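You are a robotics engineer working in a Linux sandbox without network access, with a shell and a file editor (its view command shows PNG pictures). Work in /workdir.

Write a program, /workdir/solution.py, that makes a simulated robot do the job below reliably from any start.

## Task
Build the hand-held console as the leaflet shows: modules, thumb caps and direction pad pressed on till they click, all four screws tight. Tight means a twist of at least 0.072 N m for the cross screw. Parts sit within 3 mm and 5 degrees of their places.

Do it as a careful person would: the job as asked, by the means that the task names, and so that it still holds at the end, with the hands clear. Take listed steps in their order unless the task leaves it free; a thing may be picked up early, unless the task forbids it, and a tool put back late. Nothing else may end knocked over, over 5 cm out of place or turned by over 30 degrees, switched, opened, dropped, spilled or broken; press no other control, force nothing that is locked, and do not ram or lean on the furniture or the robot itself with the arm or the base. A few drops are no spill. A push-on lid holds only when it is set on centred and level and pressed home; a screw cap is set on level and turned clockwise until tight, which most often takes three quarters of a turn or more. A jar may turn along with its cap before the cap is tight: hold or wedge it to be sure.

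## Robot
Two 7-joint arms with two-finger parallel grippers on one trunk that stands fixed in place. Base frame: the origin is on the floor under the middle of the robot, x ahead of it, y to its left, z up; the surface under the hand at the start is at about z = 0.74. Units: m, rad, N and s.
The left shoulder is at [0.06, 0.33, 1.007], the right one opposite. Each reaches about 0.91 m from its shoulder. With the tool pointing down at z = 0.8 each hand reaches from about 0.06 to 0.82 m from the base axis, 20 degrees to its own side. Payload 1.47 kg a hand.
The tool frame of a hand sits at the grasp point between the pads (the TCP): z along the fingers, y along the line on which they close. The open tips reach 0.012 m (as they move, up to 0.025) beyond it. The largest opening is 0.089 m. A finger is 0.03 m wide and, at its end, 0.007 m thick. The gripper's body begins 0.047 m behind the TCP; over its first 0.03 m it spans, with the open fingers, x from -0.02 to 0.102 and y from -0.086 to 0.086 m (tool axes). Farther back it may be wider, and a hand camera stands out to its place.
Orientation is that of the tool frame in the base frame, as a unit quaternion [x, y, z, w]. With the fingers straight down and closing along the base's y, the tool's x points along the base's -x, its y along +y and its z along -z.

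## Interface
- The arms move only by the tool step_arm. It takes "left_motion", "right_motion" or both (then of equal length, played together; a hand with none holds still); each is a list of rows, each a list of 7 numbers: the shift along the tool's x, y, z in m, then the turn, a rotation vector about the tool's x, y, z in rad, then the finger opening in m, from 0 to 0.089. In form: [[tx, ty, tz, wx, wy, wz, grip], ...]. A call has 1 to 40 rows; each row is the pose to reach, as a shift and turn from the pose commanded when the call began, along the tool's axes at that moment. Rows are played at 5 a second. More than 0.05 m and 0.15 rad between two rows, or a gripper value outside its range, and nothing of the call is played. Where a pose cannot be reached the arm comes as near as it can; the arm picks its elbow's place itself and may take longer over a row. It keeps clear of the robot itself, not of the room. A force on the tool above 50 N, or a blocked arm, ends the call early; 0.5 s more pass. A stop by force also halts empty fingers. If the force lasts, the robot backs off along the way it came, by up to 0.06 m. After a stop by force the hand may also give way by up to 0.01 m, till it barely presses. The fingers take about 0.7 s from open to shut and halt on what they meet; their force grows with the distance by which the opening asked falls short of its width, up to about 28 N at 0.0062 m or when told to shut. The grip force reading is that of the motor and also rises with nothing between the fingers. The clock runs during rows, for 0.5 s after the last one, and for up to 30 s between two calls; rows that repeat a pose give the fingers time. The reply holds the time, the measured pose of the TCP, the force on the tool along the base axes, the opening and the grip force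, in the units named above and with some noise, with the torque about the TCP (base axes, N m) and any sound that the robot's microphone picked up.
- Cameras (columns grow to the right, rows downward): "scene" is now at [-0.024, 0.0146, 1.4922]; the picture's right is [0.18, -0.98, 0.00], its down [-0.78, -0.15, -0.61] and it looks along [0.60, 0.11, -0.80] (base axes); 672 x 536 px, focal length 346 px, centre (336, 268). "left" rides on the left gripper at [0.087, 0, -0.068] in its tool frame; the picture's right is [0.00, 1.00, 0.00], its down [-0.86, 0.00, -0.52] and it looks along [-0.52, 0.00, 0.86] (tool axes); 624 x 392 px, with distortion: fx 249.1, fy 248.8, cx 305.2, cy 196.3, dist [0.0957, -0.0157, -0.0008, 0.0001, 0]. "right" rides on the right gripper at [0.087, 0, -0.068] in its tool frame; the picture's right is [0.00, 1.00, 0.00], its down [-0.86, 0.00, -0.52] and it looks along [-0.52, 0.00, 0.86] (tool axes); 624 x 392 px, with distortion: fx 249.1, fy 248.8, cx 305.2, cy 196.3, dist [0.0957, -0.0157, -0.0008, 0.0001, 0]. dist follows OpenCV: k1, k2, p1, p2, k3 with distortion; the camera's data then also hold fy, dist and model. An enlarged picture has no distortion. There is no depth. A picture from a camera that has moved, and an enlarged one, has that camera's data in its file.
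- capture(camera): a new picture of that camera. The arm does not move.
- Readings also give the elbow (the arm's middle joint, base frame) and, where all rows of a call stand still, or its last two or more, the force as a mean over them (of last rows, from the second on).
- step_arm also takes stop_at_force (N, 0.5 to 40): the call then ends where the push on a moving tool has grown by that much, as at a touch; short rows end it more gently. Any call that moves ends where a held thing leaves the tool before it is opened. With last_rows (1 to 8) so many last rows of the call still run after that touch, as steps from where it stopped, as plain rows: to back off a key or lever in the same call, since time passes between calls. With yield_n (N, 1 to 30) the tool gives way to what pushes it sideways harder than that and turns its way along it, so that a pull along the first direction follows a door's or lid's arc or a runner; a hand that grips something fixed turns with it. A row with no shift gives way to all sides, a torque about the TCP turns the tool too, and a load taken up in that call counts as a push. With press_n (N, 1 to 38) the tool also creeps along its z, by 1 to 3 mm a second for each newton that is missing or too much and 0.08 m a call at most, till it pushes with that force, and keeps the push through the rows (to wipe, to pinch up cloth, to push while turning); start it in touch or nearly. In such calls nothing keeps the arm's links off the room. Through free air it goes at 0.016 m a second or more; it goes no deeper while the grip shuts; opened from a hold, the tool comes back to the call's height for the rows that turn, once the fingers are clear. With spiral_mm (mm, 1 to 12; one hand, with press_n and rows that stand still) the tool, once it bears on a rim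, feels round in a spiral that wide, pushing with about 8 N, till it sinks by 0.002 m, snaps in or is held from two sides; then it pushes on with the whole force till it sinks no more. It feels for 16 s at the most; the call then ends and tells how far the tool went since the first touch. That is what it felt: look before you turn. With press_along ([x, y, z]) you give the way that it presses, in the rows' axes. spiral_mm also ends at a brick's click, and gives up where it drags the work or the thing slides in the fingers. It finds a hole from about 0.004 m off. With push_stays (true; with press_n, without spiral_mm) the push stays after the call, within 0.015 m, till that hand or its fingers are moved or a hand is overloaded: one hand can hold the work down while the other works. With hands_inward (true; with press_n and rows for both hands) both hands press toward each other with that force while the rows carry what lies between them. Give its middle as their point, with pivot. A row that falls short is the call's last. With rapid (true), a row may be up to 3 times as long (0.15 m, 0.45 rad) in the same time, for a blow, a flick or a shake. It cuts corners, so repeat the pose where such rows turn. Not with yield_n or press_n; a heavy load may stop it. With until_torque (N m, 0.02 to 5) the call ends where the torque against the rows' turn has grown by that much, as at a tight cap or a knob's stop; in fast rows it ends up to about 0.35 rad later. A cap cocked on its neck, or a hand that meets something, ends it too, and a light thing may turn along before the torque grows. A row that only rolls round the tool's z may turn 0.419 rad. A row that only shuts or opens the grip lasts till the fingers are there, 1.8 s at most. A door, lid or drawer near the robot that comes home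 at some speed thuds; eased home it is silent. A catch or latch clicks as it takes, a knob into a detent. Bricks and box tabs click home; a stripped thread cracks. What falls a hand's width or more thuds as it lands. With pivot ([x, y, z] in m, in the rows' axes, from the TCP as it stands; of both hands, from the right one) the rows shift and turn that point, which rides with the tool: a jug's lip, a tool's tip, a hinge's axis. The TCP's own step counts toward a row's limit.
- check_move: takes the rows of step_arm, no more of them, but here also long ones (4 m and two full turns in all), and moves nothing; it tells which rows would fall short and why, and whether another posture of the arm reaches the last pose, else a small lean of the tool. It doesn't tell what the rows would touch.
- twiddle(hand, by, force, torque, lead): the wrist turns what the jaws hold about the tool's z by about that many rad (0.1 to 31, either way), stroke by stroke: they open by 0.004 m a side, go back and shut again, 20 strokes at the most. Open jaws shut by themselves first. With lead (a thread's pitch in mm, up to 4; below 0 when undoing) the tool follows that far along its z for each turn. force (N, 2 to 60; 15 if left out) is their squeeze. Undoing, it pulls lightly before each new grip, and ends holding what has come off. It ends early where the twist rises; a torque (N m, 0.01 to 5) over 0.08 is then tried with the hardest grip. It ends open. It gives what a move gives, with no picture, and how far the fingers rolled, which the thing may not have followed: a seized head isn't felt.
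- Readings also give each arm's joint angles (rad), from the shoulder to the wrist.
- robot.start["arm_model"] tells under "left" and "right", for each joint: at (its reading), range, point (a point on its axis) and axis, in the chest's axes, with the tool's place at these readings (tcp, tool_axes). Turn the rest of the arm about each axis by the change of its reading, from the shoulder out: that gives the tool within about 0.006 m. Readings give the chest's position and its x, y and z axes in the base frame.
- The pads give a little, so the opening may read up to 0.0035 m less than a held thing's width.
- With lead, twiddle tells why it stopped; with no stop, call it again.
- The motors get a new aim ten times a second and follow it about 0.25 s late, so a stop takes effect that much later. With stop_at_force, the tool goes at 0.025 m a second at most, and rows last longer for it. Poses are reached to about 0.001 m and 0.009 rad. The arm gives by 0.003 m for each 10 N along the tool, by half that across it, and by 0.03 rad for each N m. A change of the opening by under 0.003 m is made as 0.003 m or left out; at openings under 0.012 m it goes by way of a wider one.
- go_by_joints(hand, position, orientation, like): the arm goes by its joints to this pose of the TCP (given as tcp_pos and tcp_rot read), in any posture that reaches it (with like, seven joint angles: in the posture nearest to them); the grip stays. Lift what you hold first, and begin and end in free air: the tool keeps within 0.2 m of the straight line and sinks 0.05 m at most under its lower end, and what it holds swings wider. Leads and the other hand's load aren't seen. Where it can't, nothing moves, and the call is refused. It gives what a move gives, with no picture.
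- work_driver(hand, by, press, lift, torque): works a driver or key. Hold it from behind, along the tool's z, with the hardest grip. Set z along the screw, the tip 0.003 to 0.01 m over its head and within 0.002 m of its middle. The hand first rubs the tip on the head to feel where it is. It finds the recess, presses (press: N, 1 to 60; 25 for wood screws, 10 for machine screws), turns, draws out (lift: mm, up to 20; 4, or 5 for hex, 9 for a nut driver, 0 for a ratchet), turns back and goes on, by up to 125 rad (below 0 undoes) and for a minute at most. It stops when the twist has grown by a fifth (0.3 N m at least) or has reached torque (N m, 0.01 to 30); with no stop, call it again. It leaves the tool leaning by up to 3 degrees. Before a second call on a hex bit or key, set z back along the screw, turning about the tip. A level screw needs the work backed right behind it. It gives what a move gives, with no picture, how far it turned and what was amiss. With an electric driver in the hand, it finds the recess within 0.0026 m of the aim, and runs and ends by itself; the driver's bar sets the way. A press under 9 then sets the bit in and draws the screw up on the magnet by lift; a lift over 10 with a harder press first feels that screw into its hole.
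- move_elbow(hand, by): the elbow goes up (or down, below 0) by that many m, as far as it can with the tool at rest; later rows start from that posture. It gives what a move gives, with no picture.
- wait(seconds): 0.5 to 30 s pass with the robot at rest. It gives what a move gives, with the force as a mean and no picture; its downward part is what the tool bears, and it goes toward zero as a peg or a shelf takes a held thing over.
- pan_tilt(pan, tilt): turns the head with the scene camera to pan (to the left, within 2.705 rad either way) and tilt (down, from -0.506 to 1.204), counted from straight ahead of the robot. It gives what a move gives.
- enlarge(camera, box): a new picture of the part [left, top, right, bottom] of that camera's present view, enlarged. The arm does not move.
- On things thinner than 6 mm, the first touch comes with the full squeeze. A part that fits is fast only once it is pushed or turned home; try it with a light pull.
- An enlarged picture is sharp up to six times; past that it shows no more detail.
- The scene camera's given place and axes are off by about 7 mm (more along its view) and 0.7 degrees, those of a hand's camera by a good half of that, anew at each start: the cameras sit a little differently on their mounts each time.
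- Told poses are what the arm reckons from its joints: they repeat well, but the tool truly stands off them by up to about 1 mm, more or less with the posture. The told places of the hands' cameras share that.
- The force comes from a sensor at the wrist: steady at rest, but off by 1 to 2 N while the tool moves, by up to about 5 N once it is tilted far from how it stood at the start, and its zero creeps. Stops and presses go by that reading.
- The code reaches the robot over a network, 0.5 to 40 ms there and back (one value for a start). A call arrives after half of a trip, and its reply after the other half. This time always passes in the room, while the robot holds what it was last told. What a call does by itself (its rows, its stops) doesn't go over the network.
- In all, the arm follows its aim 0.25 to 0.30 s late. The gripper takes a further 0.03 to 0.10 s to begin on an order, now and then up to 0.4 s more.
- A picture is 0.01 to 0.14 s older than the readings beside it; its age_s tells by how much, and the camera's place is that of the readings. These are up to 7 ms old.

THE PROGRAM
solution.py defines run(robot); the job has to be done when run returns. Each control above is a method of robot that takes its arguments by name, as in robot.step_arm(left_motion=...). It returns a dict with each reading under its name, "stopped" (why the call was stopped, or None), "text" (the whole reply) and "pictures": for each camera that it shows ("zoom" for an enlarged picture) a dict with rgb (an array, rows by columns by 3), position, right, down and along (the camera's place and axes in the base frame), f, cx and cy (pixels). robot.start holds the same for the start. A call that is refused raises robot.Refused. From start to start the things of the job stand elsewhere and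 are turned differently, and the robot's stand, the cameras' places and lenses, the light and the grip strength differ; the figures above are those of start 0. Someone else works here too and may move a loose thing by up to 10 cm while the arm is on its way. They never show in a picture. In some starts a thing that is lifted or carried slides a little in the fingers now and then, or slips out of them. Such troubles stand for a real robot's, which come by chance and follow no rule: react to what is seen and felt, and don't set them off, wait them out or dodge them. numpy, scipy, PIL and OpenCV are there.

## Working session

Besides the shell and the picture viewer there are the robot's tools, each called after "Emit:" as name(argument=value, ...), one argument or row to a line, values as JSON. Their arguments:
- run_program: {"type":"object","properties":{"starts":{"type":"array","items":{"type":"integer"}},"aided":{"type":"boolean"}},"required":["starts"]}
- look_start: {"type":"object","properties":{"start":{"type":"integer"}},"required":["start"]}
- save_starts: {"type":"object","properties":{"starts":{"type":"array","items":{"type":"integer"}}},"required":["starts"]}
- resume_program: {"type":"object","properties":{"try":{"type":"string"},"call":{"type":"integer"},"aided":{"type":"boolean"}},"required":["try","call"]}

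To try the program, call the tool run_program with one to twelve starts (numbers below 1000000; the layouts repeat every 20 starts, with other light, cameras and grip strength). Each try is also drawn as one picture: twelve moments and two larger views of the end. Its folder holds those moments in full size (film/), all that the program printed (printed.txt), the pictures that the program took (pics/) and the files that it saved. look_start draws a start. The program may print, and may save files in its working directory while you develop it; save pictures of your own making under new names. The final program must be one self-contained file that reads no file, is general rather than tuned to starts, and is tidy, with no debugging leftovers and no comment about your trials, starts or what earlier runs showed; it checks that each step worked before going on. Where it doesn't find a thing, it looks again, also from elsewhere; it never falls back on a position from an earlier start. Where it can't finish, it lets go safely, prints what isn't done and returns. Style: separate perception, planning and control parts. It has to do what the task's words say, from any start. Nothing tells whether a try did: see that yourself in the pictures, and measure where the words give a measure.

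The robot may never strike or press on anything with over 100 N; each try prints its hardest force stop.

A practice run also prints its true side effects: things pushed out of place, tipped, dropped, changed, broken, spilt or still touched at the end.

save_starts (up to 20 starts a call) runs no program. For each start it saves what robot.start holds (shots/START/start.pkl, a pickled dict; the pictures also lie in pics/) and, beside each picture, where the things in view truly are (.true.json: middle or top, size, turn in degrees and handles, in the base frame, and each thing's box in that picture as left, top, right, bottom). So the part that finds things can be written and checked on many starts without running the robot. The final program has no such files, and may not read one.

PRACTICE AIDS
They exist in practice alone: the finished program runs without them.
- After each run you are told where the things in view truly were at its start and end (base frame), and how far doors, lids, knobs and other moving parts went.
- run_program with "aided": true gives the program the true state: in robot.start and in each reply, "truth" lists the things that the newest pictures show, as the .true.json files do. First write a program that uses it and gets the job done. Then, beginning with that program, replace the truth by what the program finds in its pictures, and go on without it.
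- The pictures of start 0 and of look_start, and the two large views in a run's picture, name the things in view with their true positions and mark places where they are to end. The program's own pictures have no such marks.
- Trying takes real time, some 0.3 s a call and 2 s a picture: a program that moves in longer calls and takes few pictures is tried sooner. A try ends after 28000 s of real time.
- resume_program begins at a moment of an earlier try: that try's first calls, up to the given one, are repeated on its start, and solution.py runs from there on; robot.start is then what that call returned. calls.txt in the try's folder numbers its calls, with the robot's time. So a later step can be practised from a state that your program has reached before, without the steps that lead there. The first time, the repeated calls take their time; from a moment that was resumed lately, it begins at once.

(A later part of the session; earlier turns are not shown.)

```bash
cd /workdir; cat src/c_vision.py
```

```text
# ======================================================================== perception: pictures and edges

def disc(diameter):
    size = max(1, int(diameter)) | 1
    return cv2.getStructuringElement(cv2.MORPH_ELLIPSE, (size, size))


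class View:
    """One picture without distortion, with the place of its camera."""

    def __init__(self, picture, mount=None, covers=()):
        axes = Rotation.from_matrix(np.c_[picture["right"], picture["down"], picture["along"]]).as_matrix()
        self.told = frame(axes, picture["position"])
        self.mount = np.eye(4) if mount is None else mount
        self.focal = float(picture["f"])
        self.centre = np.array([picture["cx"], picture["cy"]]) - 0.5
        self.rgb = np.asarray(picture["rgb"])
        gain = 120.0 / np.clip(np.percentile(self.rgb, 70), 60, 200)
        self.image = cv2.GaussianBlur(np.sqrt(self.rgb.astype(np.float32) * np.float32(255 * gain)), (0, 0), 0.9)
        self.covers = list(covers)
        change = np.linalg.norm(self.image[:, 2:] - self.image[:, :-2], axis=2) / 2
        self.grain = float(np.percentile(change, 30))

    @property
    def camera(self):
        return self.told @ self.mount

    @property
    def eye(self):
        return self.camera[:3, 3]

    def project(self, points):
        local = apply(inverse(self.camera), points)
        depth = np.maximum(local[..., 2], 1e-3)
        return local[..., :2] / depth[..., None] * self.focal + self.centre, depth

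    def on_plane(self, pixels, height):
        pixels = np.asarray(pixels, float)
        rays = np.concatenate([(pixels - self.centre) / self.focal, np.ones_like(pixels[..., :1])], axis=-1)
        rays = rays @ self.camera[:3, :3].T
        return self.eye + rays * ((height - self.eye[2]) / rays[..., 2:])

    def inside(self, pixels, margin=4):
        rows, columns = self.image.shape[:2]
        return np.all((pixels >= margin) & (pixels <= [columns - 1 - margin, rows - 1 - margin]), axis=-1)

    def sample(self, pixels, image=None):
        pixels = np.asarray(pixels, np.float32)
        grid = pixels.reshape(pixels.shape[0], -1, 2)
        values = cv2.remap(self.image if image is None else image, grid, None, cv2.INTER_LINEAR,
                           borderMode=cv2.BORDER_REPLICATE)
        return values.reshape(pixels.shape[:-1] + (-1,))

    def masked(self, pixels):
        """Which pixels show the robot's own fingers."""
        if not self.covers:
            return np.zeros(pixels.shape[:-1], bool)
        mask = np.zeros(self.image.shape[:2], np.uint8)
        signs = np.array(list(itertools.product((-1, 1), (-1, 1), (0, 1))))
        for solids, pose in self.covers:
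            for x, y, hx, hy, bottom, top, _ in solids:
                corners = [x, y, bottom] + signs * [hx, hy, top - bottom]
                outline = np.clip(self.project(apply(pose, corners))[0], -2e4, 2e4).astype(np.int32)
                cv2.fillConvexPoly(mask, cv2.convexHull(outline), 255)
        return self.sample(pixels, cv2.dilate(mask, np.ones((9, 9), np.uint8)))[..., 0] > 0


class Plan:
    """The pictures redrawn from above on a level plane: rows run along y, columns along x."""

    def __init__(self, views, low, high, height, step):
        self.low, self.step, self.height, self.eye = np.array(low, float), step, height, views[0].eye
        xs, ys = (np.arange(a, b + step / 2, step) for a, b in zip(low, high))
        self.points = np.stack([*np.meshgrid(xs, ys), np.full((len(ys), len(xs)), height)], axis=-1)
        total = np.zeros(self.points.shape, np.float32)
        weight = np.zeros(self.points.shape[:2], np.float32)
        for view in views:
            pixels, depth = view.project(self.points)
            rows, columns = view.image.shape[:2]
            inward = np.minimum(pixels, [columns - 1, rows - 1] - pixels).min(axis=-1)
            share = np.clip(inward, 0, 40).astype(np.float32)
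            if not share.any():
                continue
            spread = 0.45 * step * view.focal / np.median(depth)
            image = cv2.GaussianBlur(view.image, (0, 0), spread) if spread > 0.8 else view.image
            share *= ~view.masked(pixels)
            total += view.sample(pixels, image) * share[..., None]
            weight += share
        self.valid = cv2.erode((weight > 0).astype(np.uint8), np.ones((3, 3), np.uint8)) > 0
        self.image = total / np.maximum(weight, 1e-6)[..., None]

    def cells(self, points):
        cells = np.round((np.asarray(points)[..., :2] - self.low) / self.step).astype(int)
        return np.clip(cells[..., 1], 0, self.valid.shape[0] - 1), np.clip(cells[..., 0], 0, self.valid.shape[1] - 1)

    def covered_by(self, shape, pose, margin):
        """The cells that a part hides from the camera."""
        mask = np.zeros(self.valid.shape, np.uint8)
        square = np.array(list(itertools.product((-1, 1), (-1, 1))))
        ring = np.array([(np.cos(a), np.sin(a)) for a in np.arange(16) * np.pi / 8])
        for x, y, hx, hy, bottom, top, is_round in shape.solids:
            rim = (ring if is_round else square) * [hx, hy] + [x, y]
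            corners = apply(pose, [(*point, z) for point in rim for z in (0, top)])
            corners = self.eye + (corners - self.eye) * ((self.height - self.eye[2]) / (corners[:, 2:] - self.eye[2]))
            cells = np.round((corners[:, :2] - self.low) / self.step).astype(np.int32)
            cv2.fillConvexPoly(mask, cv2.convexHull(cells), 1)
        return cv2.dilate(mask, disc(2 * margin / self.step)) > 0

    def tensor(self):
        gx, gy = (cv2.Sobel(self.image, cv2.CV_32F, *order, scale=0.125) * self.valid[..., None]
                  for order in ((1, 0), (0, 1)))
        return (gx * gx).sum(axis=2), (gy * gy).sum(axis=2), (gx * gy).sum(axis=2)

    def directions(self):
        """Edge directions as doubled angles, of length 1 at a clear edge and 0 on a plain surface."""
        xx, yy, xy = self.tensor()
        floor = max(2.5, 4 * np.sqrt(np.percentile((xx + yy)[self.valid], 30))) if self.valid.any() else 1.0
        thin = cv2.GaussianBlur(xx + yy, (0, 0), 1.0) * 0.5
        field = np.dstack([xx - yy, 2 * xy]) / (0.5 * (xx + yy) + thin + floor ** 2)[..., None]
        return field[..., 0] + 1j * field[..., 1]


def search(shape, views, low, high, base, step, yaws, count=3):
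    """The level poses between two corners at which the shape's edges agree best with the pictures."""
    top = shape.seen == ALWAYS
    levels = np.round(shape.points[:, 2] / (1.5 * step)).astype(int)
    margin = int(shape.radius / step) + 3
    low, high = np.array(low, float), np.array(high, float)
    fields = {level: Plan(views, low - margin * step, high + margin * step,
                          base + shape.points[top & (levels == level), 2].mean(), step).directions()
              for level in set(levels[top])}
    rows, columns = np.array(next(iter(fields.values())).shape) - 2 * margin
    fields = {level: np.ascontiguousarray(field.astype(np.complex64)) for level, field in fields.items()}
    weights = shape.weights[top] / shape.weights[top].sum()
    angles = np.arctan2(shape.normals[top, 1], shape.normals[top, 0])
    scores = np.empty((len(yaws), rows, columns), np.float32)
    for score, yaw in zip(scores, yaws):
        cells = np.round(apply(turn_z(yaw), shape.points[top])[:, :2] / step).astype(int) + margin
        total = np.zeros((rows, columns), np.complex64)
        for (i, j), level, factor in zip(cells, levels[top], weights * np.exp(-2j * (angles + yaw))):
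            total += np.complex64(factor) * fields[level][j:j + rows, i:i + columns]
        score[:] = total.real
    found = []
    near = max(2, int(0.25 * shape.size[:2].min() / step))
    for _ in range(count):
        k, j, i = np.unravel_index(np.argmax(scores), scores.shape)
        if scores[k, j, i] <= 0:
            break
        found.append((float(scores[k, j, i]), flat(*(low + step * np.array([i, j])), base, yaws[k])))
        alike = np.abs(wrap(np.array(yaws) - yaws[k], shape.period or 1e-6)) < 0.6
        scores[alike, max(0, j - near):j + near + 1, max(0, i - near):i + near + 1] = -1
    return found


def edge_matches(shape, pose, view, reach, blockers=()):
    """Looks across each visible edge point for the edge in the picture.

    Returns the points, the direction in which a point's shift changes its miss, the misses, the weights
    (zero where no edge shows) and the weight of all points that ought to show.
    """
    points, tangents, visible = shape.edges(pose, view.eye)
    pixels, depth = view.project(points)
    visible = visible & view.inside(pixels)
    for solids, place in [(shape.solids, pose), *view.covers, *blockers]:
        if visible.any() and len(solids):
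            visible[visible] = ~hidden(points[visible], view.eye, solids, place)
    if not visible.any():
        return np.zeros((0, 3)), np.zeros((0, 3)), np.zeros(0), np.zeros(0), 0.0
    points, pixels, depth = points[visible], pixels[visible], depth[visible]
    along = unit(view.project(points + 1e-4 * tangents[visible])[0] - pixels)
    across = np.c_[-along[:, 1], along[:, 0]]
    span = max(2, int(np.ceil(reach * view.focal / np.median(depth))))
    steps = np.arange(-span - 1, span + 2)
    grid = (pixels[:, None, None] + steps[:, None, None] * across[:, None, None]
            + np.array([-2.0, 0.0, 2.0])[:, None] * along[:, None, None])
    strip = view.sample(grid)
    profile = strip.mean(axis=2)
    lengthwise = np.linalg.norm(strip[:, 2:-2, 2] - strip[:, 2:-2, 0], axis=2) / 4
    change = np.linalg.norm(profile[:, 2:] - profile[:, :-2], axis=2) / 2
    before, peak, after = change[:, :-2], change[:, 1:-1], change[:, 2:]
    floor = max(1.2, 1.8 * view.grain)
    crest = (peak >= before) & (peak >= after) & (lengthwise < 0.45 * peak)
    merit = np.sqrt(peak) * np.exp(-0.8 * (steps[2:-2] / span) ** 2) * crest
    best = np.arange(len(points)), np.argmax(merit, axis=1)
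    bend = np.minimum(before[best] - 2 * peak[best] + after[best], -1e-6)
    offset = steps[2:-2][best[1]] + np.clip(0.5 * (before[best] - after[best]) / bend, -0.5, 0.5)
    clear = (merit[best] > 0) * np.clip(peak[best] / floor - 1, 0, 1)
    slope = np.c_[across, -np.sum(across * (pixels - view.centre), axis=1) / view.focal]
    weights = shape.weights[visible]
    return points, slope @ view.camera[:3, :3].T, offset * depth / view.focal, weights * clear, float(weights.sum())


class Fit:
    """A fitted pose, the share and the amount of the expected edges that agree with it, and its covariance."""

    def __init__(self, pose, quality, support, covariance):
        self.pose, self.quality, self.support, self.covariance = pose, quality, support, covariance


def fit(shape, pose, views, spread, reaches, blockers=()):
    """Moves the shape onto its edges. `spread` is the doubt about the pose, along and about its own axes."""
    start, stiffness = pose, 1 / np.array(spread, float) ** 2
    pixel = min(np.linalg.norm(view.eye - pose[:3, 3]) / view.focal for view in views)
    for reach in reaches:
        found = [edge_matches(shape, pose, view, reach, blockers) for view in views]
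        points, slopes, misses, weights = (np.concatenate([f[k] for f in found]) for k in range(4))
        slopes, arms = slopes @ pose[:3, :3], apply(inverse(pose), points)
        jacobian = np.c_[slopes, np.cross(arms, slopes)]
        scale = max(reach / 3, 0.6 * pixel)
        gone, change = untwist(inverse(start) @ pose), np.zeros(6)
        for _ in range(6):
            robust = weights / (1 + ((misses - jacobian @ change) / scale) ** 2) / (2 * scale) ** 2
            normal = (jacobian.T * robust) @ jacobian + np.diag(stiffness)
            change = np.linalg.solve(normal, (jacobian.T * robust) @ misses - stiffness * gone)
        pose = pose @ twist(change)
    tolerance = max(0.3 * MM, 1.0 * pixel)
    found = [edge_matches(shape, pose, view, 1.5 * tolerance, blockers) for view in views]
    agree = sum(float(np.sum(f[3] * (np.abs(f[2]) < tolerance))) for f in found)
    return Fit(pose, agree / max(sum(f[4] for f in found), 1e-6), agree, np.linalg.inv(normal))


def camera_mount(sightings):
    """How a hand's camera truly sits against its told place, from fits of one still part seen from many sides.

    A sighting is the told camera frame, the mount assumed so far and the fit. Returns the mount, the part's
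    pose and how far each sighting is left from it.
    """
    told = [sighting[0] for sighting in sightings]
    seen = [inverse(camera @ mount) @ result.pose for camera, mount, result in sightings]
    posture = np.diag([0.3 * MM] * 3 + [0.0015] * 3) ** 2
    weights = [np.linalg.cholesky(np.linalg.inv(result.covariance + posture)).T for _, _, result in sightings]
    start = sightings[0][2].pose

    def gaps(unknown):
        part = start @ twist(unknown[6:])
        return [untwist(inverse(camera @ twist(unknown[:6]) @ local) @ part) for camera, local in zip(told, seen)]

    def misses(unknown):
        scaled = [weight @ gap for weight, gap in zip(weights, gaps(unknown))]
        return np.concatenate([*scaled, unknown[:6] / ([0.005] * 3 + [0.008] * 3)])

    unknown = least_squares(misses, np.zeros(12), x_scale=0.001, loss="soft_l1").x
    return twist(unknown[:6]), start @ twist(unknown[6:]), [np.linalg.norm(gap[:3]) for gap in gaps(unknown)]
```

```bash
cd /workdir; cat src/d_survey.py
```

```text
# ======================================================================== perception: finding things

BENCH_LOW, BENCH_HIGH = (0.18, -0.56), (0.98, 0.74)
BANDS = {BATTERY: -26 * MM, LYING_DRIVER: 12 * MM}


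def tinted(colours, tint):
    """Which colours, given as shares of the bench's colour, go with a part's tint."""
    red, green, blue = np.moveaxis(colours, -1, 0)
    brightest, dimmest = colours.max(axis=-1), colours.min(axis=-1)
    grey = brightest < 1.22 * dimmest
    return {
        "pale": grey & (blue < 0.985 * green) & (green > 0.8),
        "green": (green > 1.18 * red) & (green > 1.08 * blue),
        "teal": (green > 1.18 * red) & (blue > 1.18 * red) & (green > 0.9 * blue),
        "blue": (blue > 1.2 * red) & (blue > 1.12 * green),
        "red": (red > 1.3 * green) & (green < 1.16 * blue),
        "orange": (red > 1.2 * green) & (green > 1.08 * blue),
        "yellow": (red > 1.25 * blue) & (green > 1.2 * blue) & (red < 1.25 * green),
        "dark": (brightest < 1.3 * dimmest) & (green < 0.86),
        "metal": grey,
    }[tint]


def tint_share(shape, pose, views, bench_colours):
    """The share of the part's top, or of its coloured band, that shows the colour expected of it."""
    steps = np.linspace(-0.42, 0.42, 9)
    spots = np.array([(x, y, 0) for x in steps for y in steps]) * shape.size
    if shape in BANDS:
        spots[:, 0] = BANDS[shape] + 0.005 * spots[:, 0] / shape.size[0]
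    x, y, hx, hy, _, top, is_round = shape.solids.T
    away = np.abs(spots[:, None, :2] - np.c_[x, y])
    over = np.where(is_round > 0, np.linalg.norm(away, axis=2) < 0.9 * hx, (away < np.c_[hx, hy]).all(axis=2))
    spots[:, 2] = (over * top).max(axis=1)
    shares = []
    for view, bench in zip(views, bench_colours):
        pixels = view.project(apply(pose, spots[over.any(axis=1)]))[0]
        pixels = pixels[view.inside(pixels) & ~view.masked(pixels)]
        if len(pixels):
            shares.append(tinted(view.sample(pixels[:, None])[:, 0] / bench, shape.tint))
    return float(np.concatenate(shares).mean()) if shares else 0.0


def bench_colour(view):
    """The commonest colour among the plain, nearly grey parts of a picture."""
    pixels = view.image[::6, ::6].reshape(-1, 3)
    grey = pixels[(pixels.max(axis=1) < 1.25 * pixels.min(axis=1)) & (pixels[:, 1] > 0.75 * np.median(pixels[:, 1]))]
    return np.median(grey if len(grey) else pixels, axis=0)


def rate(shape, result, views):
    """How much a fit looks like the part, from 0 to 1."""
    colour = tint_share(shape, result.pose, views, [bench_colour(view) for view in views])
    return result.quality * float(np.clip(0.3 + colour / 0.5, 0, 1))


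def yaws_for(shape, step):
    if shape.period == 0:
        return np.zeros(1)
    return np.linspace(0, shape.period, int(np.ceil(shape.period * shape.radius / (1.5 * step))), endpoint=False)


def recognise(shape, views, low, high, bases, step, blockers=(), count=3):
    """Fits of the part with its middle between two corners, each with its rating, the best first."""
    rated = []
    leaning = 0.25 if shape is BOARD else 0.01
    for base in bases:
        for _, pose in search(shape, views, low, high, base, step, yaws_for(shape, step), count):
            starts = [pose]
            if shape is BOARD:
                starts += [pose @ shift(z=-0.004) @ turn_x(side * 0.28) for side in (-1, 1)]
            for start in starts:
                result = settle_fit(shape, start, views, 2 * step, leaning, blockers)
                rated.append((rate(shape, result, views), result))
    return sorted(rated, key=lambda entry: -entry[0])


def settle_fit(shape, pose, views, doubt, leaning=0.01, blockers=(), rise=None):
    """Fits a part that lies about `doubt` from the given pose."""
    rise = rise or (0.006 if leaning > 0.05 else 0.0012)
    swing = 1e-4 if shape.period == 0 else 2 * doubt / shape.radius
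    spread = [2 * doubt, 2 * doubt, rise, leaning, leaning, swing]
    pixel = min(np.linalg.norm(view.eye - pose[:3, 3]) / view.focal for view in views)
    last = max(0.4 * MM, 1.5 * pixel)
    reaches = np.geomspace(max(doubt, last) * (2 if leaning > 0.05 else 1), last, 6 if leaning > 0.05 else 4)
    if not isinstance(shape, Lying):
        return fit(shape, pose, views, spread, reaches, blockers)
    spread = [rise, 2 * doubt, 2 * doubt, min(swing, 0.2), 0.01, 1e-4]
    result = fit(shape.body, pose @ shape.own, views, spread, reaches, blockers)
    middle, axis = result.pose[:3, 3], result.pose[:3, 2]
    result.pose = flat(middle[0], middle[1], middle[2] - shape.own[2, 3], np.arctan2(axis[1], axis[0]))
    return result


def track(shape, pose, views, doubt, blockers=(), rises=(0.0,)):
    """Fits a level part whose place is known to within `doubt` and whose turn is about known."""
    step = max(0.4 * MM, doubt / 12)
    swing = 0 if shape.period == 0 else min(0.3, doubt / shape.radius)
    yaws = yaw_of(pose) + np.linspace(-swing, swing, 2 * int(swing * shape.radius / (2 * step)) + 1)
    found = [entry for rise in rises
             for entry in search(shape, views, pose[:2, 3] - doubt, pose[:2, 3] + doubt, pose[2, 3] + rise, step, yaws, 2)]
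    starts = [pose] + [start for _, start in sorted(found, key=lambda entry: -entry[0])[:3]]
    fits = [settle_fit(shape, start, views, 2 * step, blockers=blockers) for start in starts]
    return max(fits, key=lambda result: result.quality)


def best_turn(shape, pose, views, doubt, leaning, blockers=()):
    """The best fit among the turns at which the part looks nearly the same, with its rating."""
    count = 1 if shape.period < 6 else 4 if shape is PROCESSOR else 2
    fits = [settle_fit(shape, pose @ turn_z(2 * np.pi * k / count), views, doubt, leaning, blockers)
            for k in range(count)]
    return max(((rate(shape, result, views), result) for result in fits), key=lambda entry: entry[0])


def held_fit(shape, hold, tool, views):
    """Fits a part that is held about as `hold` says; it may have slid or swung between the pads."""
    shape, own = shape.body, shape.own
    swing = 1e-4 if shape.period == 0 else 0.05
    pads = shift(z=0.02)
    nudges = [shift(x * MM, y * MM) for x, y in ((0, 0), (1.2, 0), (-1.2, 0), (0, 0.8), (0, -0.8))]
    slides = [shift(x * MM, 0, z * MM) @ pads @ turn_y(pitch) @ inverse(pads)
              for x in (0, 3, -3, 6, -6) for z in (0, 3) for pitch in (0, 0.1, -0.1)]
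    best = None
    for moves, depth, lean in ((nudges, 0.4 * MM, 0.03), (slides, 1.5 * MM, 0.06)):
        result = max((fit(shape, tool @ move @ hold @ own, views, [0.002, 0.002, depth, lean, lean, swing],
                          np.array([2.5, 1.5, 0.8, 0.5, 0.3]) * MM) for move in moves), key=lambda r: r.quality)
        best = result if best is None or result.quality > best.quality + 0.08 else best
        if best.quality > 0.72:
            break
    best.pose = best.pose @ inverse(own)
    return best


def seated_fit(shape, seat, views, blockers):
    """Fits a part that ought to be in its seat; a screw may stand a little askew there."""
    leaning, swing = 0.08 if shape is SCREW else 0.02, 1e-4 if shape.period == 0 else 0.05
    return max((fit(shape, seat @ shift(x * MM, y * MM, z * MM), views, [0.003, 0.003, 0.001, leaning, leaning, swing],
                    np.array([2, 1.2, 0.7, 0.4]) * MM, blockers)
                for x, y, z in ((0, 0, 0), (0, 0, 1.5), (1.5, 0, 0), (-1.5, 0, 0), (0, 1.5, 0), (0, -1.5, 0))),
               key=lambda result: result.quality)


def tip_contrast(pose, views):
    """How much darker the screwdriver's black tip looks than the steel behind it, from -1 to 1."""
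    contrasts = []
    for view in views:
        facing = spun(pose, view.eye - pose[:3, 3])
        pixels = view.project(apply(facing, np.array([[(2.8 * np.cos(a), 2.8 * np.sin(a), z) for a in (-0.7, 0, 0.7)]
                                                      for z in (-93, -90.5, -85, -81)]) * MM))[0]
        if view.inside(pixels).all():
            black, steel = view.sample(pixels).max(axis=2).reshape(2, -1).mean(axis=1)
            contrasts.append((steel - black) / (steel + black))
    return float(np.mean(contrasts)) if contrasts else 0.0


def blade_fit(pose, views, doubt, swinging):
    """Fits the screwdriver by its blade, seen from behind. It is either shifted, or swung about its handle."""
    pivot = shift(z=0.07)
    spread = [doubt, doubt, 0.3 * MM] + [doubt / 0.17 if swinging else 0.002] * 2 + [1e-4]
    starts = [pose @ (pivot @ turn_y(-x / 0.17) @ turn_x(y / 0.17) @ inverse(pivot) if swinging else shift(x, y))
              for x in np.arange(-doubt, doubt + 1e-6, 1.5 * MM) for y in (0, -2.5 * MM, 2.5 * MM)]
    fits = [fit(BLADE, start, views, spread, np.array([1.5, 1, 0.6, 0.4]) * MM) for start in starts]
    return max(fits, key=lambda result: result.quality + 2 * tip_contrast(result.pose, views))


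def bounds(shape, pose, margin):
    """The corners of a box round the part."""
    signs = np.array(list(itertools.product((-0.5, 0.5), (-0.5, 0.5), (0, 1))))
    return apply(pose, signs * (shape.size + [2 * margin, 2 * margin, 0]))


def square_round(pose, reach):
    return pose[:3, 3] + reach * np.array([(1, 1, 0), (1, -1, 0), (-1, 1, 0), (-1, -1, 0)])


class Clutter:
    """What lies round a part, from close pictures: sharp edges and colours that are not its own."""

    def __init__(self, views, shape, pose, height):
        reach = shape.radius + 0.03
        self.plan = plan = Plan(views, pose[:2, 3] - reach, pose[:2, 3] + reach, height + 0.004, 0.5 * MM)
        detail = np.linalg.norm(plan.image - cv2.GaussianBlur(plan.image, (0, 0), 1.5), axis=2)
        colours = plan.image / np.median([bench_colour(view) for view in views], axis=0)
        seen = cv2.erode(plan.valid.astype(np.uint8), disc(9)) > 0
        busy = (detail > max(5.0, 4.5 * np.median(detail[seen]))) | (colours.max(axis=2) > 1.3 * colours.min(axis=2))
        busy &= seen & ~plan.covered_by(shape, pose, 2.5 * MM)
        self.busy = cv2.morphologyEx(busy.astype(np.uint8), cv2.MORPH_CLOSE, disc(9))

    def share(self, points):
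        return float(self.busy[self.plan.cells(points)].mean())


class Found:
    """A loose part where it was seen, with what lies round it."""

    def __init__(self, shape, pose, clutter=None):
        self.shape, self.pose, self.clutter = shape, pose, clutter


class Survey:
    """The bench from above: where it is bare, where the leaflet stands and where parts may lie."""

    def __init__(self, views, height, low=BENCH_LOW, high=BENCH_HIGH, step=1.2 * MM):
        self.views, self.height = views, height
        self.plan = plan = Plan(views, low, high, height + 0.004, step)
        xx, yy, _ = plan.tensor()
        self.edge = np.sqrt(xx + yy)
        colours = plan.image / np.median([bench_colour(view) for view in views], axis=0)
        odd = (colours.max(axis=2) > 1.2 * colours.min(axis=2)) | (colours[..., 1] < 0.66)
        busy = (self.edge > max(3.2, 5 * np.median(self.edge[plan.valid]))) | odd | ~plan.valid
        busy = cv2.morphologyEx(busy.astype(np.uint8), cv2.MORPH_CLOSE, disc(0.009 / step))
        _, labels, stats, _ = cv2.connectedComponentsWithStats(1 - busy, connectivity=4)
        self.bare = labels == 1 + np.argmax(stats[1:, cv2.CC_STAT_AREA]) if len(stats) > 1 else labels < 0
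        self.colours = colours

    def leaflet(self):
        found = search(LEAFLET, self.views, (0.68, -0.25), (0.96, 0.4), self.height, 2 * MM,
                       np.radians(np.arange(-4, 4.1, 0.5)), 1)
        return found[0][1] if found and found[0][0] > 0.25 else None

    def front_edge(self):
        middle = np.abs(self.plan.points[:, 0, 1]) < 0.2
        return float(self.plan.points[0, np.argmax(self.bare[middle].mean(axis=0) > 0.5), 0])

    def covered_by(self, shape, pose, margin):
        return self.plan.covered_by(shape, pose, margin)

    def apartness(self, shape, pose):
        """The share of bare bench in a band round the part."""
        band = self.covered_by(shape, pose, 11 * MM) & ~self.covered_by(shape, pose, 6 * MM)
        return float(self.bare[band].mean()) if band.any() else 0.0

    def room(self, without=(), with_parts=(), margin=6 * MM):
        """For each cell the distance to the nearest thing, leaving some parts out and adding others."""
        bare = self.bare.copy()
        for shape, pose in without:
            bare |= self.covered_by(shape, pose, margin)
        for shape, pose in with_parts:
            bare &= ~self.covered_by(shape, pose, 0)
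        return cv2.distanceTransform(bare.astype(np.uint8), cv2.DIST_L2, 5) * self.plan.step

    def windows(self, shape, allowed):
        """Boxes in which the part's middle may lie."""
        step = self.plan.step
        narrow = shape.size[:2].min()
        filled = cv2.erode((~self.bare & self.plan.valid).astype(np.uint8), disc(0.55 * narrow / step)) > 0
        tint = (tinted(self.colours, shape.tint) & ~self.bare).astype(np.float32)
        around = int(2 * shape.radius * (1 if shape in BANDS else 0.5) / step) | 1
        share = cv2.blur(tint, (around, around))
        likely = filled & allowed & (share > (0.02 if shape in BANDS else 0.12))
        if shape is LYING_DRIVER:
            likely = allowed & (cv2.morphologyEx(tint, cv2.MORPH_OPEN, disc(0.013 / step)) > 0)
        _, _, stats, _ = cv2.connectedComponentsWithStats(likely.astype(np.uint8))
        boxes = [(self.plan.low + step * (s[:2] - 5), self.plan.low + step * (s[:2] + s[2:4] + 5)) for s in stats[1:]]
        return [b for b in boxes if np.prod(b[1] - b[0]) < max(0.012, 12 * shape.size[0] * shape.size[1])]

    def specks(self, allowed):
        """Small grey spots full of edges, as a screw is, the likeliest first."""
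        step = self.plan.step
        edge = np.minimum(self.edge, 12)
        mark = cv2.GaussianBlur(edge, (0, 0), 0.003 / step) - 1.5 * cv2.GaussianBlur(edge, (0, 0), 0.008 / step)
        coloured = (self.colours.max(axis=2) > 1.25 * self.colours.min(axis=2)) & self.plan.valid
        dark = cv2.blur(self.colours[..., 1], (7, 7)) < 0.74
        mark[cv2.dilate((coloured | dark).astype(np.uint8), disc(0.009 / step)) > 0] = 0
        near_bare = cv2.blur(self.bare.astype(np.float32), (int(0.034 / step),) * 2)
        mark *= np.clip(near_bare / 0.7, 0, 1) * allowed
        peaks = (mark == cv2.dilate(mark, disc(0.016 / step))) & (mark > 0.6)
        order = np.argsort(-mark[peaks])[:12]
        return [(min(1.0, float(m) / 4), flat(*p[:2], self.height, 0))
                for m, p in zip(mark[peaks][order], self.plan.points[peaks][order])]

    def candidates(self, shape, allowed):
        """Poses at which the part seems to lie, each with its rating, the best first."""
        if shape is LYING_SCREW:
            return self.specks(allowed)
        step = float(np.clip(shape.radius / 45, 0.8 * MM, 2.5 * MM))
        rated = []
        for low, high in self.windows(shape, allowed):
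            views = [view for view in self.views if view.inside(view.project(
                np.array([(x, y, self.height) for x in np.linspace(low[0], high[0], 3) + [-shape.radius, 0, shape.radius]
                          for y in np.linspace(low[1], high[1], 3) + [-shape.radius, 0, shape.radius]]))[0]).any()]
            if views:
                rated += recognise(shape, views, low, high, self.height + shape.rests, step)
        kept = []
        for rating, result in sorted(rated, key=lambda entry: -entry[0]):
            if rating > 0.25 and all(apart(result.pose, pose) > 0.4 * shape.size[:2].min() for _, pose in kept):
                kept.append((rating * min(1.0, 0.55 + 0.6 * self.apartness(shape, result.pose)), result.pose))
        return sorted(kept, key=lambda entry: -entry[0])
```

```bash
cd /workdir; cat src/e_planning.py
```

```text
# ======================================================================== planning: arms and grips

DOWN = np.diag([1.0, -1.0, -1.0, 1.0])
CAMERA_LEAN = np.arctan2(0.5175, 0.8557)
CAMERA = shift(0.087, 0, -0.068) @ turn_y(-CAMERA_LEAN) @ turn_z(np.pi / 2)
WIDE_OPEN = 0.089
BENCH = 0.74
ABOVE_ALL = BENCH + 0.066
BODY = np.array([(x, y, z) for x in (-0.025, 0.105) for y in (-0.086, 0, 0.086) for z in (-0.047, -0.08)]
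                + [(0.125, y, z) for y in (-0.05, 0.05) for z in (-0.06, -0.12)]
                + [(x, y, z) for x in (-0.04, 0.04) for y in (-0.04, 0.04) for z in (-0.12, -0.18, -0.24, -0.3)])


def finger_points(width):
    """Points on the outside of both fingers, in the tool frame."""
    half, tip = width / 2, finger_reach(width)
    ends = [(x, y, 0.0 if abs(x) < 0.014 else -0.002) for x in np.linspace(-0.015, 0.015, 11) for y in (0, 0.0035, 0.007)]
    backs = [(x, 0.0145, z) for x in np.linspace(-0.0095, 0.0095, 5) for z in (-0.009, -0.02)]
    return np.array([(x, side * (half + y), tip + z) for x, y, z in ends + backs for side in (-1, 1)])


def corners_of(shape):
    return np.array(list(itertools.product((-0.5, 0.5), (-0.5, 0.5), (0, 1)))) * shape.size


def equivalents(shape, pose, steps=12):
    """The poses in which the part looks the same."""
    period = shape.period or 2 * np.pi / steps
    return [pose @ turn_z(k * period) for k in range(int(round(2 * np.pi / period)))]


class Kinematics:
    """One arm's joints, from the model that the robot gives."""

    def __init__(self, model, chest):
        self.axes = unit(model["axis"]) @ chest[:3, :3].T
        self.points = apply(chest, model["point"])
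        self.at = np.array(model["at"])
        self.low, self.high = np.array(model["range"]).T
        self.tool = chest @ frame(Rotation.from_matrix(np.array(model["tool_axes"]).T).as_matrix(), model["tcp"])
        self.shoulder = self.points[0]

    def forward(self, joints):
        """The tool's pose, and a point on each joint's axis with that axis."""
        rot, pos = np.eye(3), np.zeros(3)
        points, axes = np.empty((7, 3)), np.empty((7, 3))
        for k, (point, axis, angle) in enumerate(zip(self.points, self.axes, joints - self.at)):
            points[k], axes[k] = rot @ point + pos, rot @ axis
            rot = rot @ rotation(axis, angle)
            pos = points[k] - rot @ point
        return frame(rot, pos) @ self.tool, points, axes

    def seed(self, pose):
        wrist = pose[:3, 3] - 0.247 * pose[:3, 2] - self.shoulder
        joints = np.array([np.sign(self.axes[0, 2]) * np.arctan2(wrist[1], wrist[0]), 0.3, 0, 1.5, 0, 1.3, 0])
        tool, _, axes = self.forward(joints)
        rest = tool[:3, :3].T @ pose[:3, :3]
        joints[6] = np.arctan2(rest[1, 0] - rest[0, 1], rest[0, 0] + rest[1, 1]) * np.sign(axes[6] @ tool[:3, 2])
        return joints

    def solve(self, pose, seed=None):
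        """Joint angles for the pose, with the elbow up; None where there are none."""
        if np.linalg.norm(pose[:3, 3] - 0.2 * pose[:3, 2] - self.shoulder) > 0.79:
            return None
        joints = self.seed(pose) if seed is None else np.array(seed, float)
        for _ in range(50):
            tool, points, axes = self.forward(joints)
            miss = np.r_[pose[:3, 3] - tool[:3, 3], 0.3 * Rotation.from_matrix(pose[:3, :3] @ tool[:3, :3].T).as_rotvec(),
                         -0.004 * joints[2]]
            jacobian = np.vstack([np.cross(axes, tool[:3, 3] - points).T, 0.3 * axes.T, 0.004 * np.eye(7)[2]])
            change = np.linalg.solve(jacobian.T @ jacobian + 1e-5 * np.eye(7), jacobian.T @ miss)
            joints = wrap(joints + change * min(1.0, 0.4 / max(np.abs(change).max(), 1e-9)))
            joints[3] = np.clip(joints[3] % (2 * np.pi), 0.45, 3.3) if joints[3] < -2 else max(joints[3], 0.45)
            if np.abs(change).max() < 1e-3:
                break
        within = np.all((joints > self.low + 0.03) & (joints < self.high - 0.03))
        return joints if within and np.linalg.norm(miss[:6]) < 1 * MM else None

    def strain(self, pose):
        """How awkward the pose is for the arm; infinite where it should not be tried."""
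        joints = self.solve(pose)
        if joints is None:
            return np.inf
        room = np.minimum(joints - self.low, self.high - joints)
        if joints[3] < 0.6 or room.min() < 0.1 or self.forward(joints)[1][3:6, 2].min() < BENCH + 0.13:
            return np.inf
        return float(3 * np.clip(0.5 - room, 0, None).sum() + 3 * max(0.0, 1.0 - joints[3])
                     + 2 * max(0.0, 0.35 - abs(joints[5])) + 0.1 * abs(joints[6]) + 0.1 * abs(joints[4]))

    def route(self, start, goal, depth=3):
        """Postures between which joint motion keeps the tool near the straight line."""
        middle = self.forward((start + goal) / 2)[0]
        straight = (self.forward(start)[0][:3, 3] + self.forward(goal)[0][:3, 3]) / 2
        away = middle[:3, 3] - straight
        if depth and (np.linalg.norm(away) > 0.06 or away[2] < -0.008):
            via = self.solve(frame(middle[:3, :3], straight), (start + goal) / 2)
            if via is not None:
                return self.route(start, via, depth - 1) + self.route(via, goal, depth - 1)
        return [goal]


class Room:
    """What the hands have to keep off: the bench and the leaflet at its back."""

    def __init__(self):
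        self.foot = flat(0.78, 0.1, BENCH, 0)

    def gap(self, points):
        """The least distance from the points to the leaflet's face."""
        return float(-apply(inverse(self.foot @ turn_y(LEAFLET_LEAN)), points)[:, 0].max())

    def admits(self, tool, width):
        body = apply(tool, BODY)
        return (body[:, 2].min() > BENCH + 0.035 and self.gap(body) > 0.008
                and self.gap(apply(tool, finger_points(width))) > 0.003)


class Grip:
    """A way to take a part: where the finger tips are in the part's frame, and how far apart.

    At a yaw of zero the fingers close along the part's y. A lean turns the tool about that line, a roll across it.
    `edge` is how far from the middle of the fingers' ends the part is taken, `axle` the height of a lying round part.
    """

    def __init__(self, x, y, tips, yaw, width, play=12, edge=0, lean=0.0, roll=0.0, axle=None):
        self.tips, self.width = tips * MM, width * MM
        self.opening = min(WIDE_OPEN, self.width + play * MM)
        self.slant = float(np.hypot(lean, roll))
        tool = (flat(x * MM, y * MM, 0, yaw) @ DOWN @ turn_y(lean) @ turn_x(roll)
                @ shift(-edge * MM, 0, -finger_reach(self.width)))
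        lack = self.tips - apply(tool, np.r_[finger_points(self.width), finger_points(self.opening)])[:, 2].min()
        aside = 0.0 if axle is None else (axle * MM - lack) * np.tan(roll)
        self.tool = shift(z=lack) @ turn_z(yaw) @ shift(y=aside) @ turn_z(-yaw) @ tool

    def footprint(self):
        """Points of the part's frame that the fingers sweep, with a margin."""
        ys = np.linspace(self.width / 2, self.opening / 2 + 0.0095, 12)
        return apply(self.tool, [(x, side * y, finger_reach(self.width))
                                 for x in np.linspace(-0.017, 0.017, 24) for y in ys for side in (-1, 1)])


def either_way(x, y, tips, yaw, width, play=12, leans=(0,), rolls=(0,), edge=9):
    """A grip with the camera on one side or the other. A leaning one takes the part near the lower finger corner."""
    return [Grip(x, y, tips, yaw + turn, width, play, -edge * np.sign(lean), lean, roll)
            for turn in (0, np.pi) for lean in leans for roll in rolls]


def looking_at(point, distance, yaw, slant=0.0):
    """The tool's pose at which the camera has the point a little above the middle of its picture.

    Without a slant the camera is right over the point; with one it stands off to the tool's x.
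    """
    rot = turn_z(yaw) @ DOWN @ turn_y(CAMERA_LEAN - 0.17 - slant)
    sight = (rot @ CAMERA)[:3, :3] @ [0, -np.sin(0.17), np.cos(0.17)]
    return frame(rot[:3, :3], np.asarray(point) - distance * sight - rot[:3, :3] @ CAMERA[:3, 3])


def spread_out(poses, count):
    """Some of the poses, as differently turned as can be."""
    turns = Rotation.from_matrix([pose[:3, :3] for pose in poses])
    axes = np.array([pose[:3, 2] for pose in poses])
    nearest, chosen = np.full(len(poses), np.inf), [0]
    while len(chosen) < min(count, len(poses)):
        last = chosen[-1]
        other = (turns * turns[last].inv()).magnitude() + np.linalg.norm(axes - axes[last], axis=1)
        nearest = np.minimum(nearest, other)
        chosen.append(int(np.argmax(nearest)))
    return [poses[k] for k in chosen]


def free_places(survey, room, size, margin, yaws):
    """Level poses at which a thing of this size stands on bare bench, with the room left round each."""
    places = np.stack(np.meshgrid(np.arange(0.28, 0.68, 0.008), np.arange(-0.3, 0.45, 0.008)), axis=-1).reshape(-1, 2)
    radius = min(size[1] / 2, 0.014)
    xs, ys = (np.linspace(radius - s / 2, s / 2 - radius, int(s / 0.012) + 1) for s in size[:2])
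    spots = np.array([(x, y, 0) for x in xs for y in ys])
    for yaw in yaws:
        spare = room[survey.plan.cells(places[:, None] + apply(turn_z(yaw), spots)[:, :2])].min(axis=1) - radius
        yield yaw, places[spare > margin], spare[spare > margin]


def relay_places(survey, shape, pose, shoulders):
    """Free places for a part that both hands reach, the best first."""
    room = survey.room(without=[(shape, pose)])
    found = []
    for yaw, places, spare in free_places(survey, room, shape.size, 0.012, np.radians(np.arange(0, 180, 30))):
        reach = np.linalg.norm(places[:, None] - np.array(shoulders)[:, :2], axis=2)
        cost = (10 * np.clip(np.maximum(reach - 0.58, 0.36 - reach), 0, None).sum(axis=1)
                + 30 * np.clip(0.045 - spare, 0, None) + 0.5 * np.linalg.norm(places - pose[:2, 3], axis=1)
                + 20 * np.clip(survey.front_edge() + 0.06 + shape.radius / 2 - places[:, 0], 0, None))
        if len(places):
            found += [(cost.min(), flat(*places[np.argmin(cost)], survey.height, yaw + turn)) for turn in (0, np.pi)]
    return sorted(found, key=lambda entry: entry[0])


def work_spot(survey, seen_at, shoulders):
    """Where the back shell is best built on: within reach of the nearer hand for sure, and of both if possible."""
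    room = survey.room(without=[(BACK, seen_at)])
    near, far = sorted(shoulders, key=lambda shoulder: np.linalg.norm(shoulder - seen_at[:3, 3]))
    best = np.inf, seen_at
    here = [(yaw_of(seen_at), seen_at[None, :2, 3], np.array([0.03]))]
    options = free_places(survey, room, BACK.size, 0.012, yaw_of(seen_at) + np.radians(np.arange(-90, 90, 10)))
    for moved, (yaw, places, spare) in enumerate(itertools.chain(here, options)):
        if not len(places):
            continue
        corners, ends = (places[:, None] + apply(turn_z(yaw), points)[:, :2]
                         for points in (corners_of(BACK)[::2], [(-0.086, 0, 0), (0.086, 0, 0)]))
        first, second = np.linalg.norm(corners - near[:2], axis=2), np.linalg.norm(ends - far[:2], axis=2)
        cost = (40 * np.clip(np.maximum(first - 0.68, 0.29 - first), 0, None).max(axis=1)
                + np.clip(15 * np.maximum(second - 0.65, 0.33 - second).max(axis=1), 0, 0.9) + 0.5 * second.max(axis=1)
                + 20 * np.clip(survey.front_edge() + 0.05 - corners[..., 0].min(axis=1), 0, None)
                + 30 * np.clip(0.032 - spare, 0, None) + 0.05 * abs(wrap(yaw - yaw_of(seen_at))) + 0.1 * bool(moved))
        if cost.min() < best[0]:
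            best = cost.min(), flat(*places[np.argmin(cost)], seen_at[2, 3], yaw)
    return best[1]

# ======================================================================== planning: the steps of the leaflet

QUARTER = np.pi / 2
LEANS = (0, 0.3, -0.3, 0.6, -0.6)


class Step:
    """One part and its seat in the console.

    `guide` is the fitted part that the seat belongs to, `entry` the height over the seat at which the part
    first meets it, and `slack` the height up to which a part that has come to rest counts as gone in. A part that
    clicks home has a `crown`, the point on its top where it may be pressed, and the `forces` that it takes while
    it is held.
    """

    def __init__(self, shape, seat, guide, grips, entry, slack=2.0, crown=None, forces=()):
        self.shape, self.seat, self.guide, self.grips = shape, shift(*np.array(seat) * MM), guide, grips
        self.entry, self.slack, self.forces = entry * MM, slack * MM, forces
        self.crown = None if crown is None else np.array(crown) * MM

    def seats(self):
        """The poses in the console that the part may be brought to."""
        return [seat @ inverse(self.shape.own) for seat in equivalents(self.shape.body, self.seat, 24)]


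def two_ways(tips, along_y, along_x, **slants):
    return either_way(0, 0, tips, 0, along_y, **slants) + either_way(0, 0, tips, QUARTER, along_x, **slants)


def screw_grips(leans):
    return [Grip(0, 0, 0.9, 0, 9, 10 - 16 * abs(roll), -11.5 * (np.sign(lean) or 1), lean, roll, axle=4.7)
            for lean in leans for roll in (0, 0.12, -0.12)]


INNER_STEPS = [
    *(Step(SPEAKER, (x, -31, 3), BACK, [Grip(0, 0, 3.8, 0, 28)], 4) for x in (-57.5, 57.5)),
    Step(BATTERY, (0, 7, 3), BACK, two_ways(3.8, 36, 60), 4),
    Step(BOARD, (0, 4, 13), BACK, either_way(86, -16, 15, QUARTER, 28.6), 7),
    Step(AMPLIFIER, (33.15, 4, 15.8), BOARD, either_way(-6, 0, 2.5, 0, 34), 6, 8, (0, 3, 14.4), (10,)),
    Step(PROCESSOR, (-23.75, 4, 15.8), BOARD, either_way(0, 0, 2.5, 0, 40), 6, 8, (0, 0, 14.6), (10,)),
    Step(SCREEN, (0, 4, 31.5), BOARD, either_way(0, 0, 1, 0, 58), 5),
    Step(FRONT, (0, 0, 14), BACK, either_way(0, -39, 21.5, 0, 32, 16), 26, 4.5),
]
SCREW_STEPS = [Step(LYING_SCREW, (x, y, 47.5), FRONT, screw_grips([0]), 4, 2.6) for x, y in SCREW_HOLES]
OUTER_STEPS = [
    Step(PAD, (-86, -12, 35.3), FRONT, [Grip(0, 0, 9, 0, 27)], 7, 3.5, (0, 0, 14), (10, 19)),
    *(Step(CAP, (x, 23, 36), FRONT, [Grip(0, 0, 10.5, 0, 19)], 9, 4, (0, 0, 15), (6, 11)) for x in (-86, 86)),
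]
LOOSE_GRIPS = {
    BACK: either_way(0, -53.5, 4.5, 0, 3, 20) + either_way(0, 53.5, 4.5, 0, 3, 14),
    SPEAKER: [Grip(0, 0, 1.5, 0, 28, edge=-9 * np.sign(lean), lean=lean) for lean in LEANS],
    BATTERY: two_ways(1.5, 36, 60, leans=LEANS),
    BOARD: [grip for yaw in (QUARTER, QUARTER - 0.7, QUARTER + 0.7)
            for grip in either_way(86, -16, 15, yaw, 28.6, leans=LEANS, edge=4)],
    AMPLIFIER: two_ways(1.5, 34, 24, leans=LEANS),
    PROCESSOR: two_ways(1.5, 40, 40, leans=LEANS),
    SCREEN: either_way(0, 0, 1, 0, 58, leans=LEANS, edge=13),
    FRONT: either_way(0, -39, 12, 0, 32, 16, leans=LEANS) + either_way(0, 43, 12, 0, 24, 16, leans=LEANS),
    PAD: [Grip(0, 0, 6, 0, 27, edge=-9 * np.sign(lean), lean=lean) for lean in LEANS],
    CAP: [Grip(0, 0, 6, 0, 19, edge=-9 * np.sign(lean), lean=lean) for lean in LEANS],
    LYING_SCREW: screw_grips(LEANS + (0.8, -0.8)),
    LYING_DRIVER: [Grip(15, 0, 2 - 3 * abs(roll), 0, 27, 12 - 10 * abs(roll), roll=roll, axle=12.3)
                   for roll in (0, 0.15, -0.15, 0.27, -0.27, 0.38, -0.38)],
}
PLATE = 42 * MM
FROM_BEHIND = shift(z=74.5 * MM) @ turn_x(np.pi)
HANDLE_WIDTH = 32 * MM




def tip_of(load):
    """The held screwdriver's tip in the tool frame."""
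    return apply(load.hold @ LYING_DRIVER.own, (0, 0, DRIVER_TIP))


class Console:
    """Where the console stands and what has been fitted so far."""

    def __init__(self):
        self.pose = None
        self.fitted = []

    def blockers(self, but=None):
        return [(shape.solids, self.pose @ seat) for shape, seat in self.fitted if shape is not but]

    def pose_of(self, part):
        return self.pose @ next(seat for shape, seat in self.fitted if shape is part)

    def top_shell(self):
        return FRONT if any(shape is FRONT for shape, _ in self.fitted) else BACK

    def correct(self, part, seen_at):
        self.pose = seen_at @ inverse(self.pose_of(part)) @ self.pose


class Way:
    """A way to move a part: by which hand and grip, from which of its like poses, to where and at what cost."""

    def __init__(self, cost=np.inf, hand=None, grip=None, start=None, goal=None):
        self.cost, self.hand, self.grip, self.start, self.goal = cost, hand, grip, start, goal


def cheapest(ways):
    return min(ways, key=lambda way: way.cost, default=Way())


class Planner:
    """Chooses hands, grips and places to look from."""

    def __init__(self, hands, room, console):
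        self.hands, self.room, self.console = hands, room, console
        self.failed_grasps = []

    def viewpoint(self, point, distance, hands):
        """A hand and a pose from which its camera looks down on the point."""
        ways = []
        for hand in hands:
            outward = np.arctan2(*(point - hand.arm.shoulder)[1::-1])
            far = 3 * np.linalg.norm(point - hand.arm.shoulder) + 0.2 * hand.parked
            for turn, slant in itertools.product((0, -0.7, 0.7, -1.5, 1.5, 3), (0, -0.3, 0.3, -0.6)):
                pose = hand.raised(looking_at(point, distance, outward + turn, slant))
                if self.room.admits(pose, WIDE_OPEN):
                    ways.append(Way(hand.arm.strain(pose) + far + 2 * abs(slant) + 0.05 * abs(turn), hand, goal=pose))
                    if ways[-1].cost < far + 0.25:
                        break
        return cheapest(ways)

    def calibration_poses(self, hand, pose):
        """Poses from which the hand's camera sees a shell from many sides."""
        poses = [hand.raised(looking_at(apply(pose, (x, 0, 0)), distance, yaw, slant))
                 for x, distance, slant in ((0, 0.2, 0), (0.04, 0.21, 0.37), (-0.04, 0.21, 0.37), (0, 0.24, -0.35))
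                 for yaw in np.radians([0, 45, -45, 90, -90, 135, -135, 180])]
        poses = [p for p in poses if self.room.admits(p, WIDE_OPEN) and hand.arm.strain(p) < 1.5]
        return sorted(spread_out(poses, 7), key=lambda p: hand.arm.solve(p)[6]) if poses else []

    def first_within_reach(self, hand, poses):
        """The first of the poses that the hand can take over the things on the bench, or else the last."""
        poses = [hand.raised(pose) for pose in poses]
        return next((p for p in poses if self.room.admits(p, hand.opening) and hand.arm.strain(p) < 3), poses[-1])

    def tool_cost(self, hand, tool, grip):
        if not self.room.admits(tool, grip.opening):
            return np.inf
        cost = hand.arm.strain(tool)
        return cost if np.isinf(cost) else max(cost, hand.arm.strain(shift(z=0.07) @ tool))

    def pick_cost(self, hand, pose, grip, clutter):
        tool = pose @ grip.tool
        cost = self.tool_cost(hand, tool, grip) + 2 * grip.slant
        if clutter is not None and pose[2, 3] + grip.tips < BENCH + 0.02:
            cost += 200 * max(0.0, clutter.share(apply(pose, grip.footprint())) - 0.004)
        alike = [apart(tool, failed) < 0.015 and abs(tool[:3, 1] @ failed[:3, 1]) > 0.9 for failed in self.failed_grasps]
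        return cost + 2 * sum(alike)

    def seat_cost(self, hand, seat, grip):
        fingers = apply(seat @ grip.tool, finger_points(grip.width + 6 * MM))
        room = min(clearance(fingers + [0, 0, 1.5 * MM], *blocker) for blocker in self.console.blockers())
        return self.tool_cost(hand, seat @ grip.tool, grip) + 1000 * max(0.0, 2 * MM - room)

    def bench_cost(self, hand, place, grip):
        return self.tool_cost(hand, place @ grip.tool, grip)

    def choose(self, found, goals, grips, cost_there, hands=None):
        """The cheapest way from where the part lies to one of the goals, which come with a cost each."""
        ways = []
        for hand, grip in itertools.product(hands or self.hands, grips):
            here = cheapest(Way(self.pick_cost(hand, pose, grip, found.clutter), start=pose)
                            for pose in equivalents(found.shape, found.pose))
            if here.cost < cheapest(ways).cost:
                there = cheapest(Way(cost + cost_there(hand, goal, grip), goal=goal) for cost, goal in goals)
                ways.append(Way(here.cost + there.cost + 0.1 * hand.parked, hand, grip, here.start, there.goal))
        return cheapest(ways)

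    def to_seat(self, step, found):
        seats = [(0, self.console.pose @ seat) for seat in step.seats()]
        return self.choose(found, seats, step.grips, self.seat_cost)

    def bench_goals(self, shape, pose, survey):
        """Free places for the part that both hands reach, each with a cost."""
        places = relay_places(survey, shape, pose, [hand.arm.shoulder for hand in self.hands])
        if shape.period == 0 and places:
            return [(places[0][0], place) for place in equivalents(shape, places[0][1])]
        return places

    def to_relay(self, step, found, survey):
        """The way to a free place on the bench from which the part is easily fitted."""
        goals = [(cost + self.to_seat(step, Found(found.shape, place)).cost, place)
                 for cost, place in self.bench_goals(found.shape, found.pose, survey)]
        return self.choose(found, [goal for goal in goals if np.isfinite(goal[0])], LOOSE_GRIPS[found.shape],
                           self.bench_cost)

    def aside(self, hand, survey):
        """Where the hand can lay down what it holds."""
        load = hand.load
        way = cheapest(Way(cost + self.bench_cost(hand, place, load.grip), goal=place)
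                       for cost, place in self.bench_goals(load.shape, load.source, survey))
        return load.source if np.isinf(way.cost) else way.goal

    def upright(self, hand, point, tip):
        """The tool's pose, pointing down, that has the tip of what it holds at the point."""
        outward = np.arctan2(*(point - hand.arm.shoulder)[1::-1])
        poses = [flat(*point, outward + turn) @ DOWN @ shift(*-tip) for turn in (0, 0.8, -0.8)]
        return cheapest(Way(hand.arm.strain(pose), goal=pose) for pose in poses)

    def driving_hand(self):
        """The hand that best reaches all four screws with the screwdriver."""
        tip = apply(inverse(FROM_BEHIND), (0, 0, DRIVER_TIP))
        points = [apply(self.console.pose @ step.seat, (0, 0, 0.03)) for step in SCREW_STEPS]
        return cheapest(Way(sum(min(50, self.upright(hand, point, tip).cost) for point in points)
                            - 2 * np.sign(hand.arm.shoulder[1]), hand) for hand in self.hands).hand

    def meeting(self, side_hand, rear_hand, beside):
        """Where the screwdriver is held for the hand that takes it by the neck and the one that takes it from behind."""
        ways = []
        toward = np.sign(rear_hand.arm.shoulder[1])
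        for x, y, turn, rise, spin in itertools.product((0.4, 0.48), (-0.07, 0, 0.07), (0, 0.4, -0.4), (0.7, 1.0), (0, 0.5, -0.5)):
            pose = flat(x, y, BENCH + 0.19, toward * QUARTER + turn) @ turn_y(QUARTER - rise) @ turn_z(spin)
            cost = sum(hand.arm.strain(pose @ tool @ shift(z=-back))
                       for hand, tool in ((side_hand, beside), (rear_hand, FROM_BEHIND)) for back in (0, 0.1))
            ways.append(Way(cost + abs(spin) + abs(turn), goal=pose))
        return cheapest(ways).goal
```

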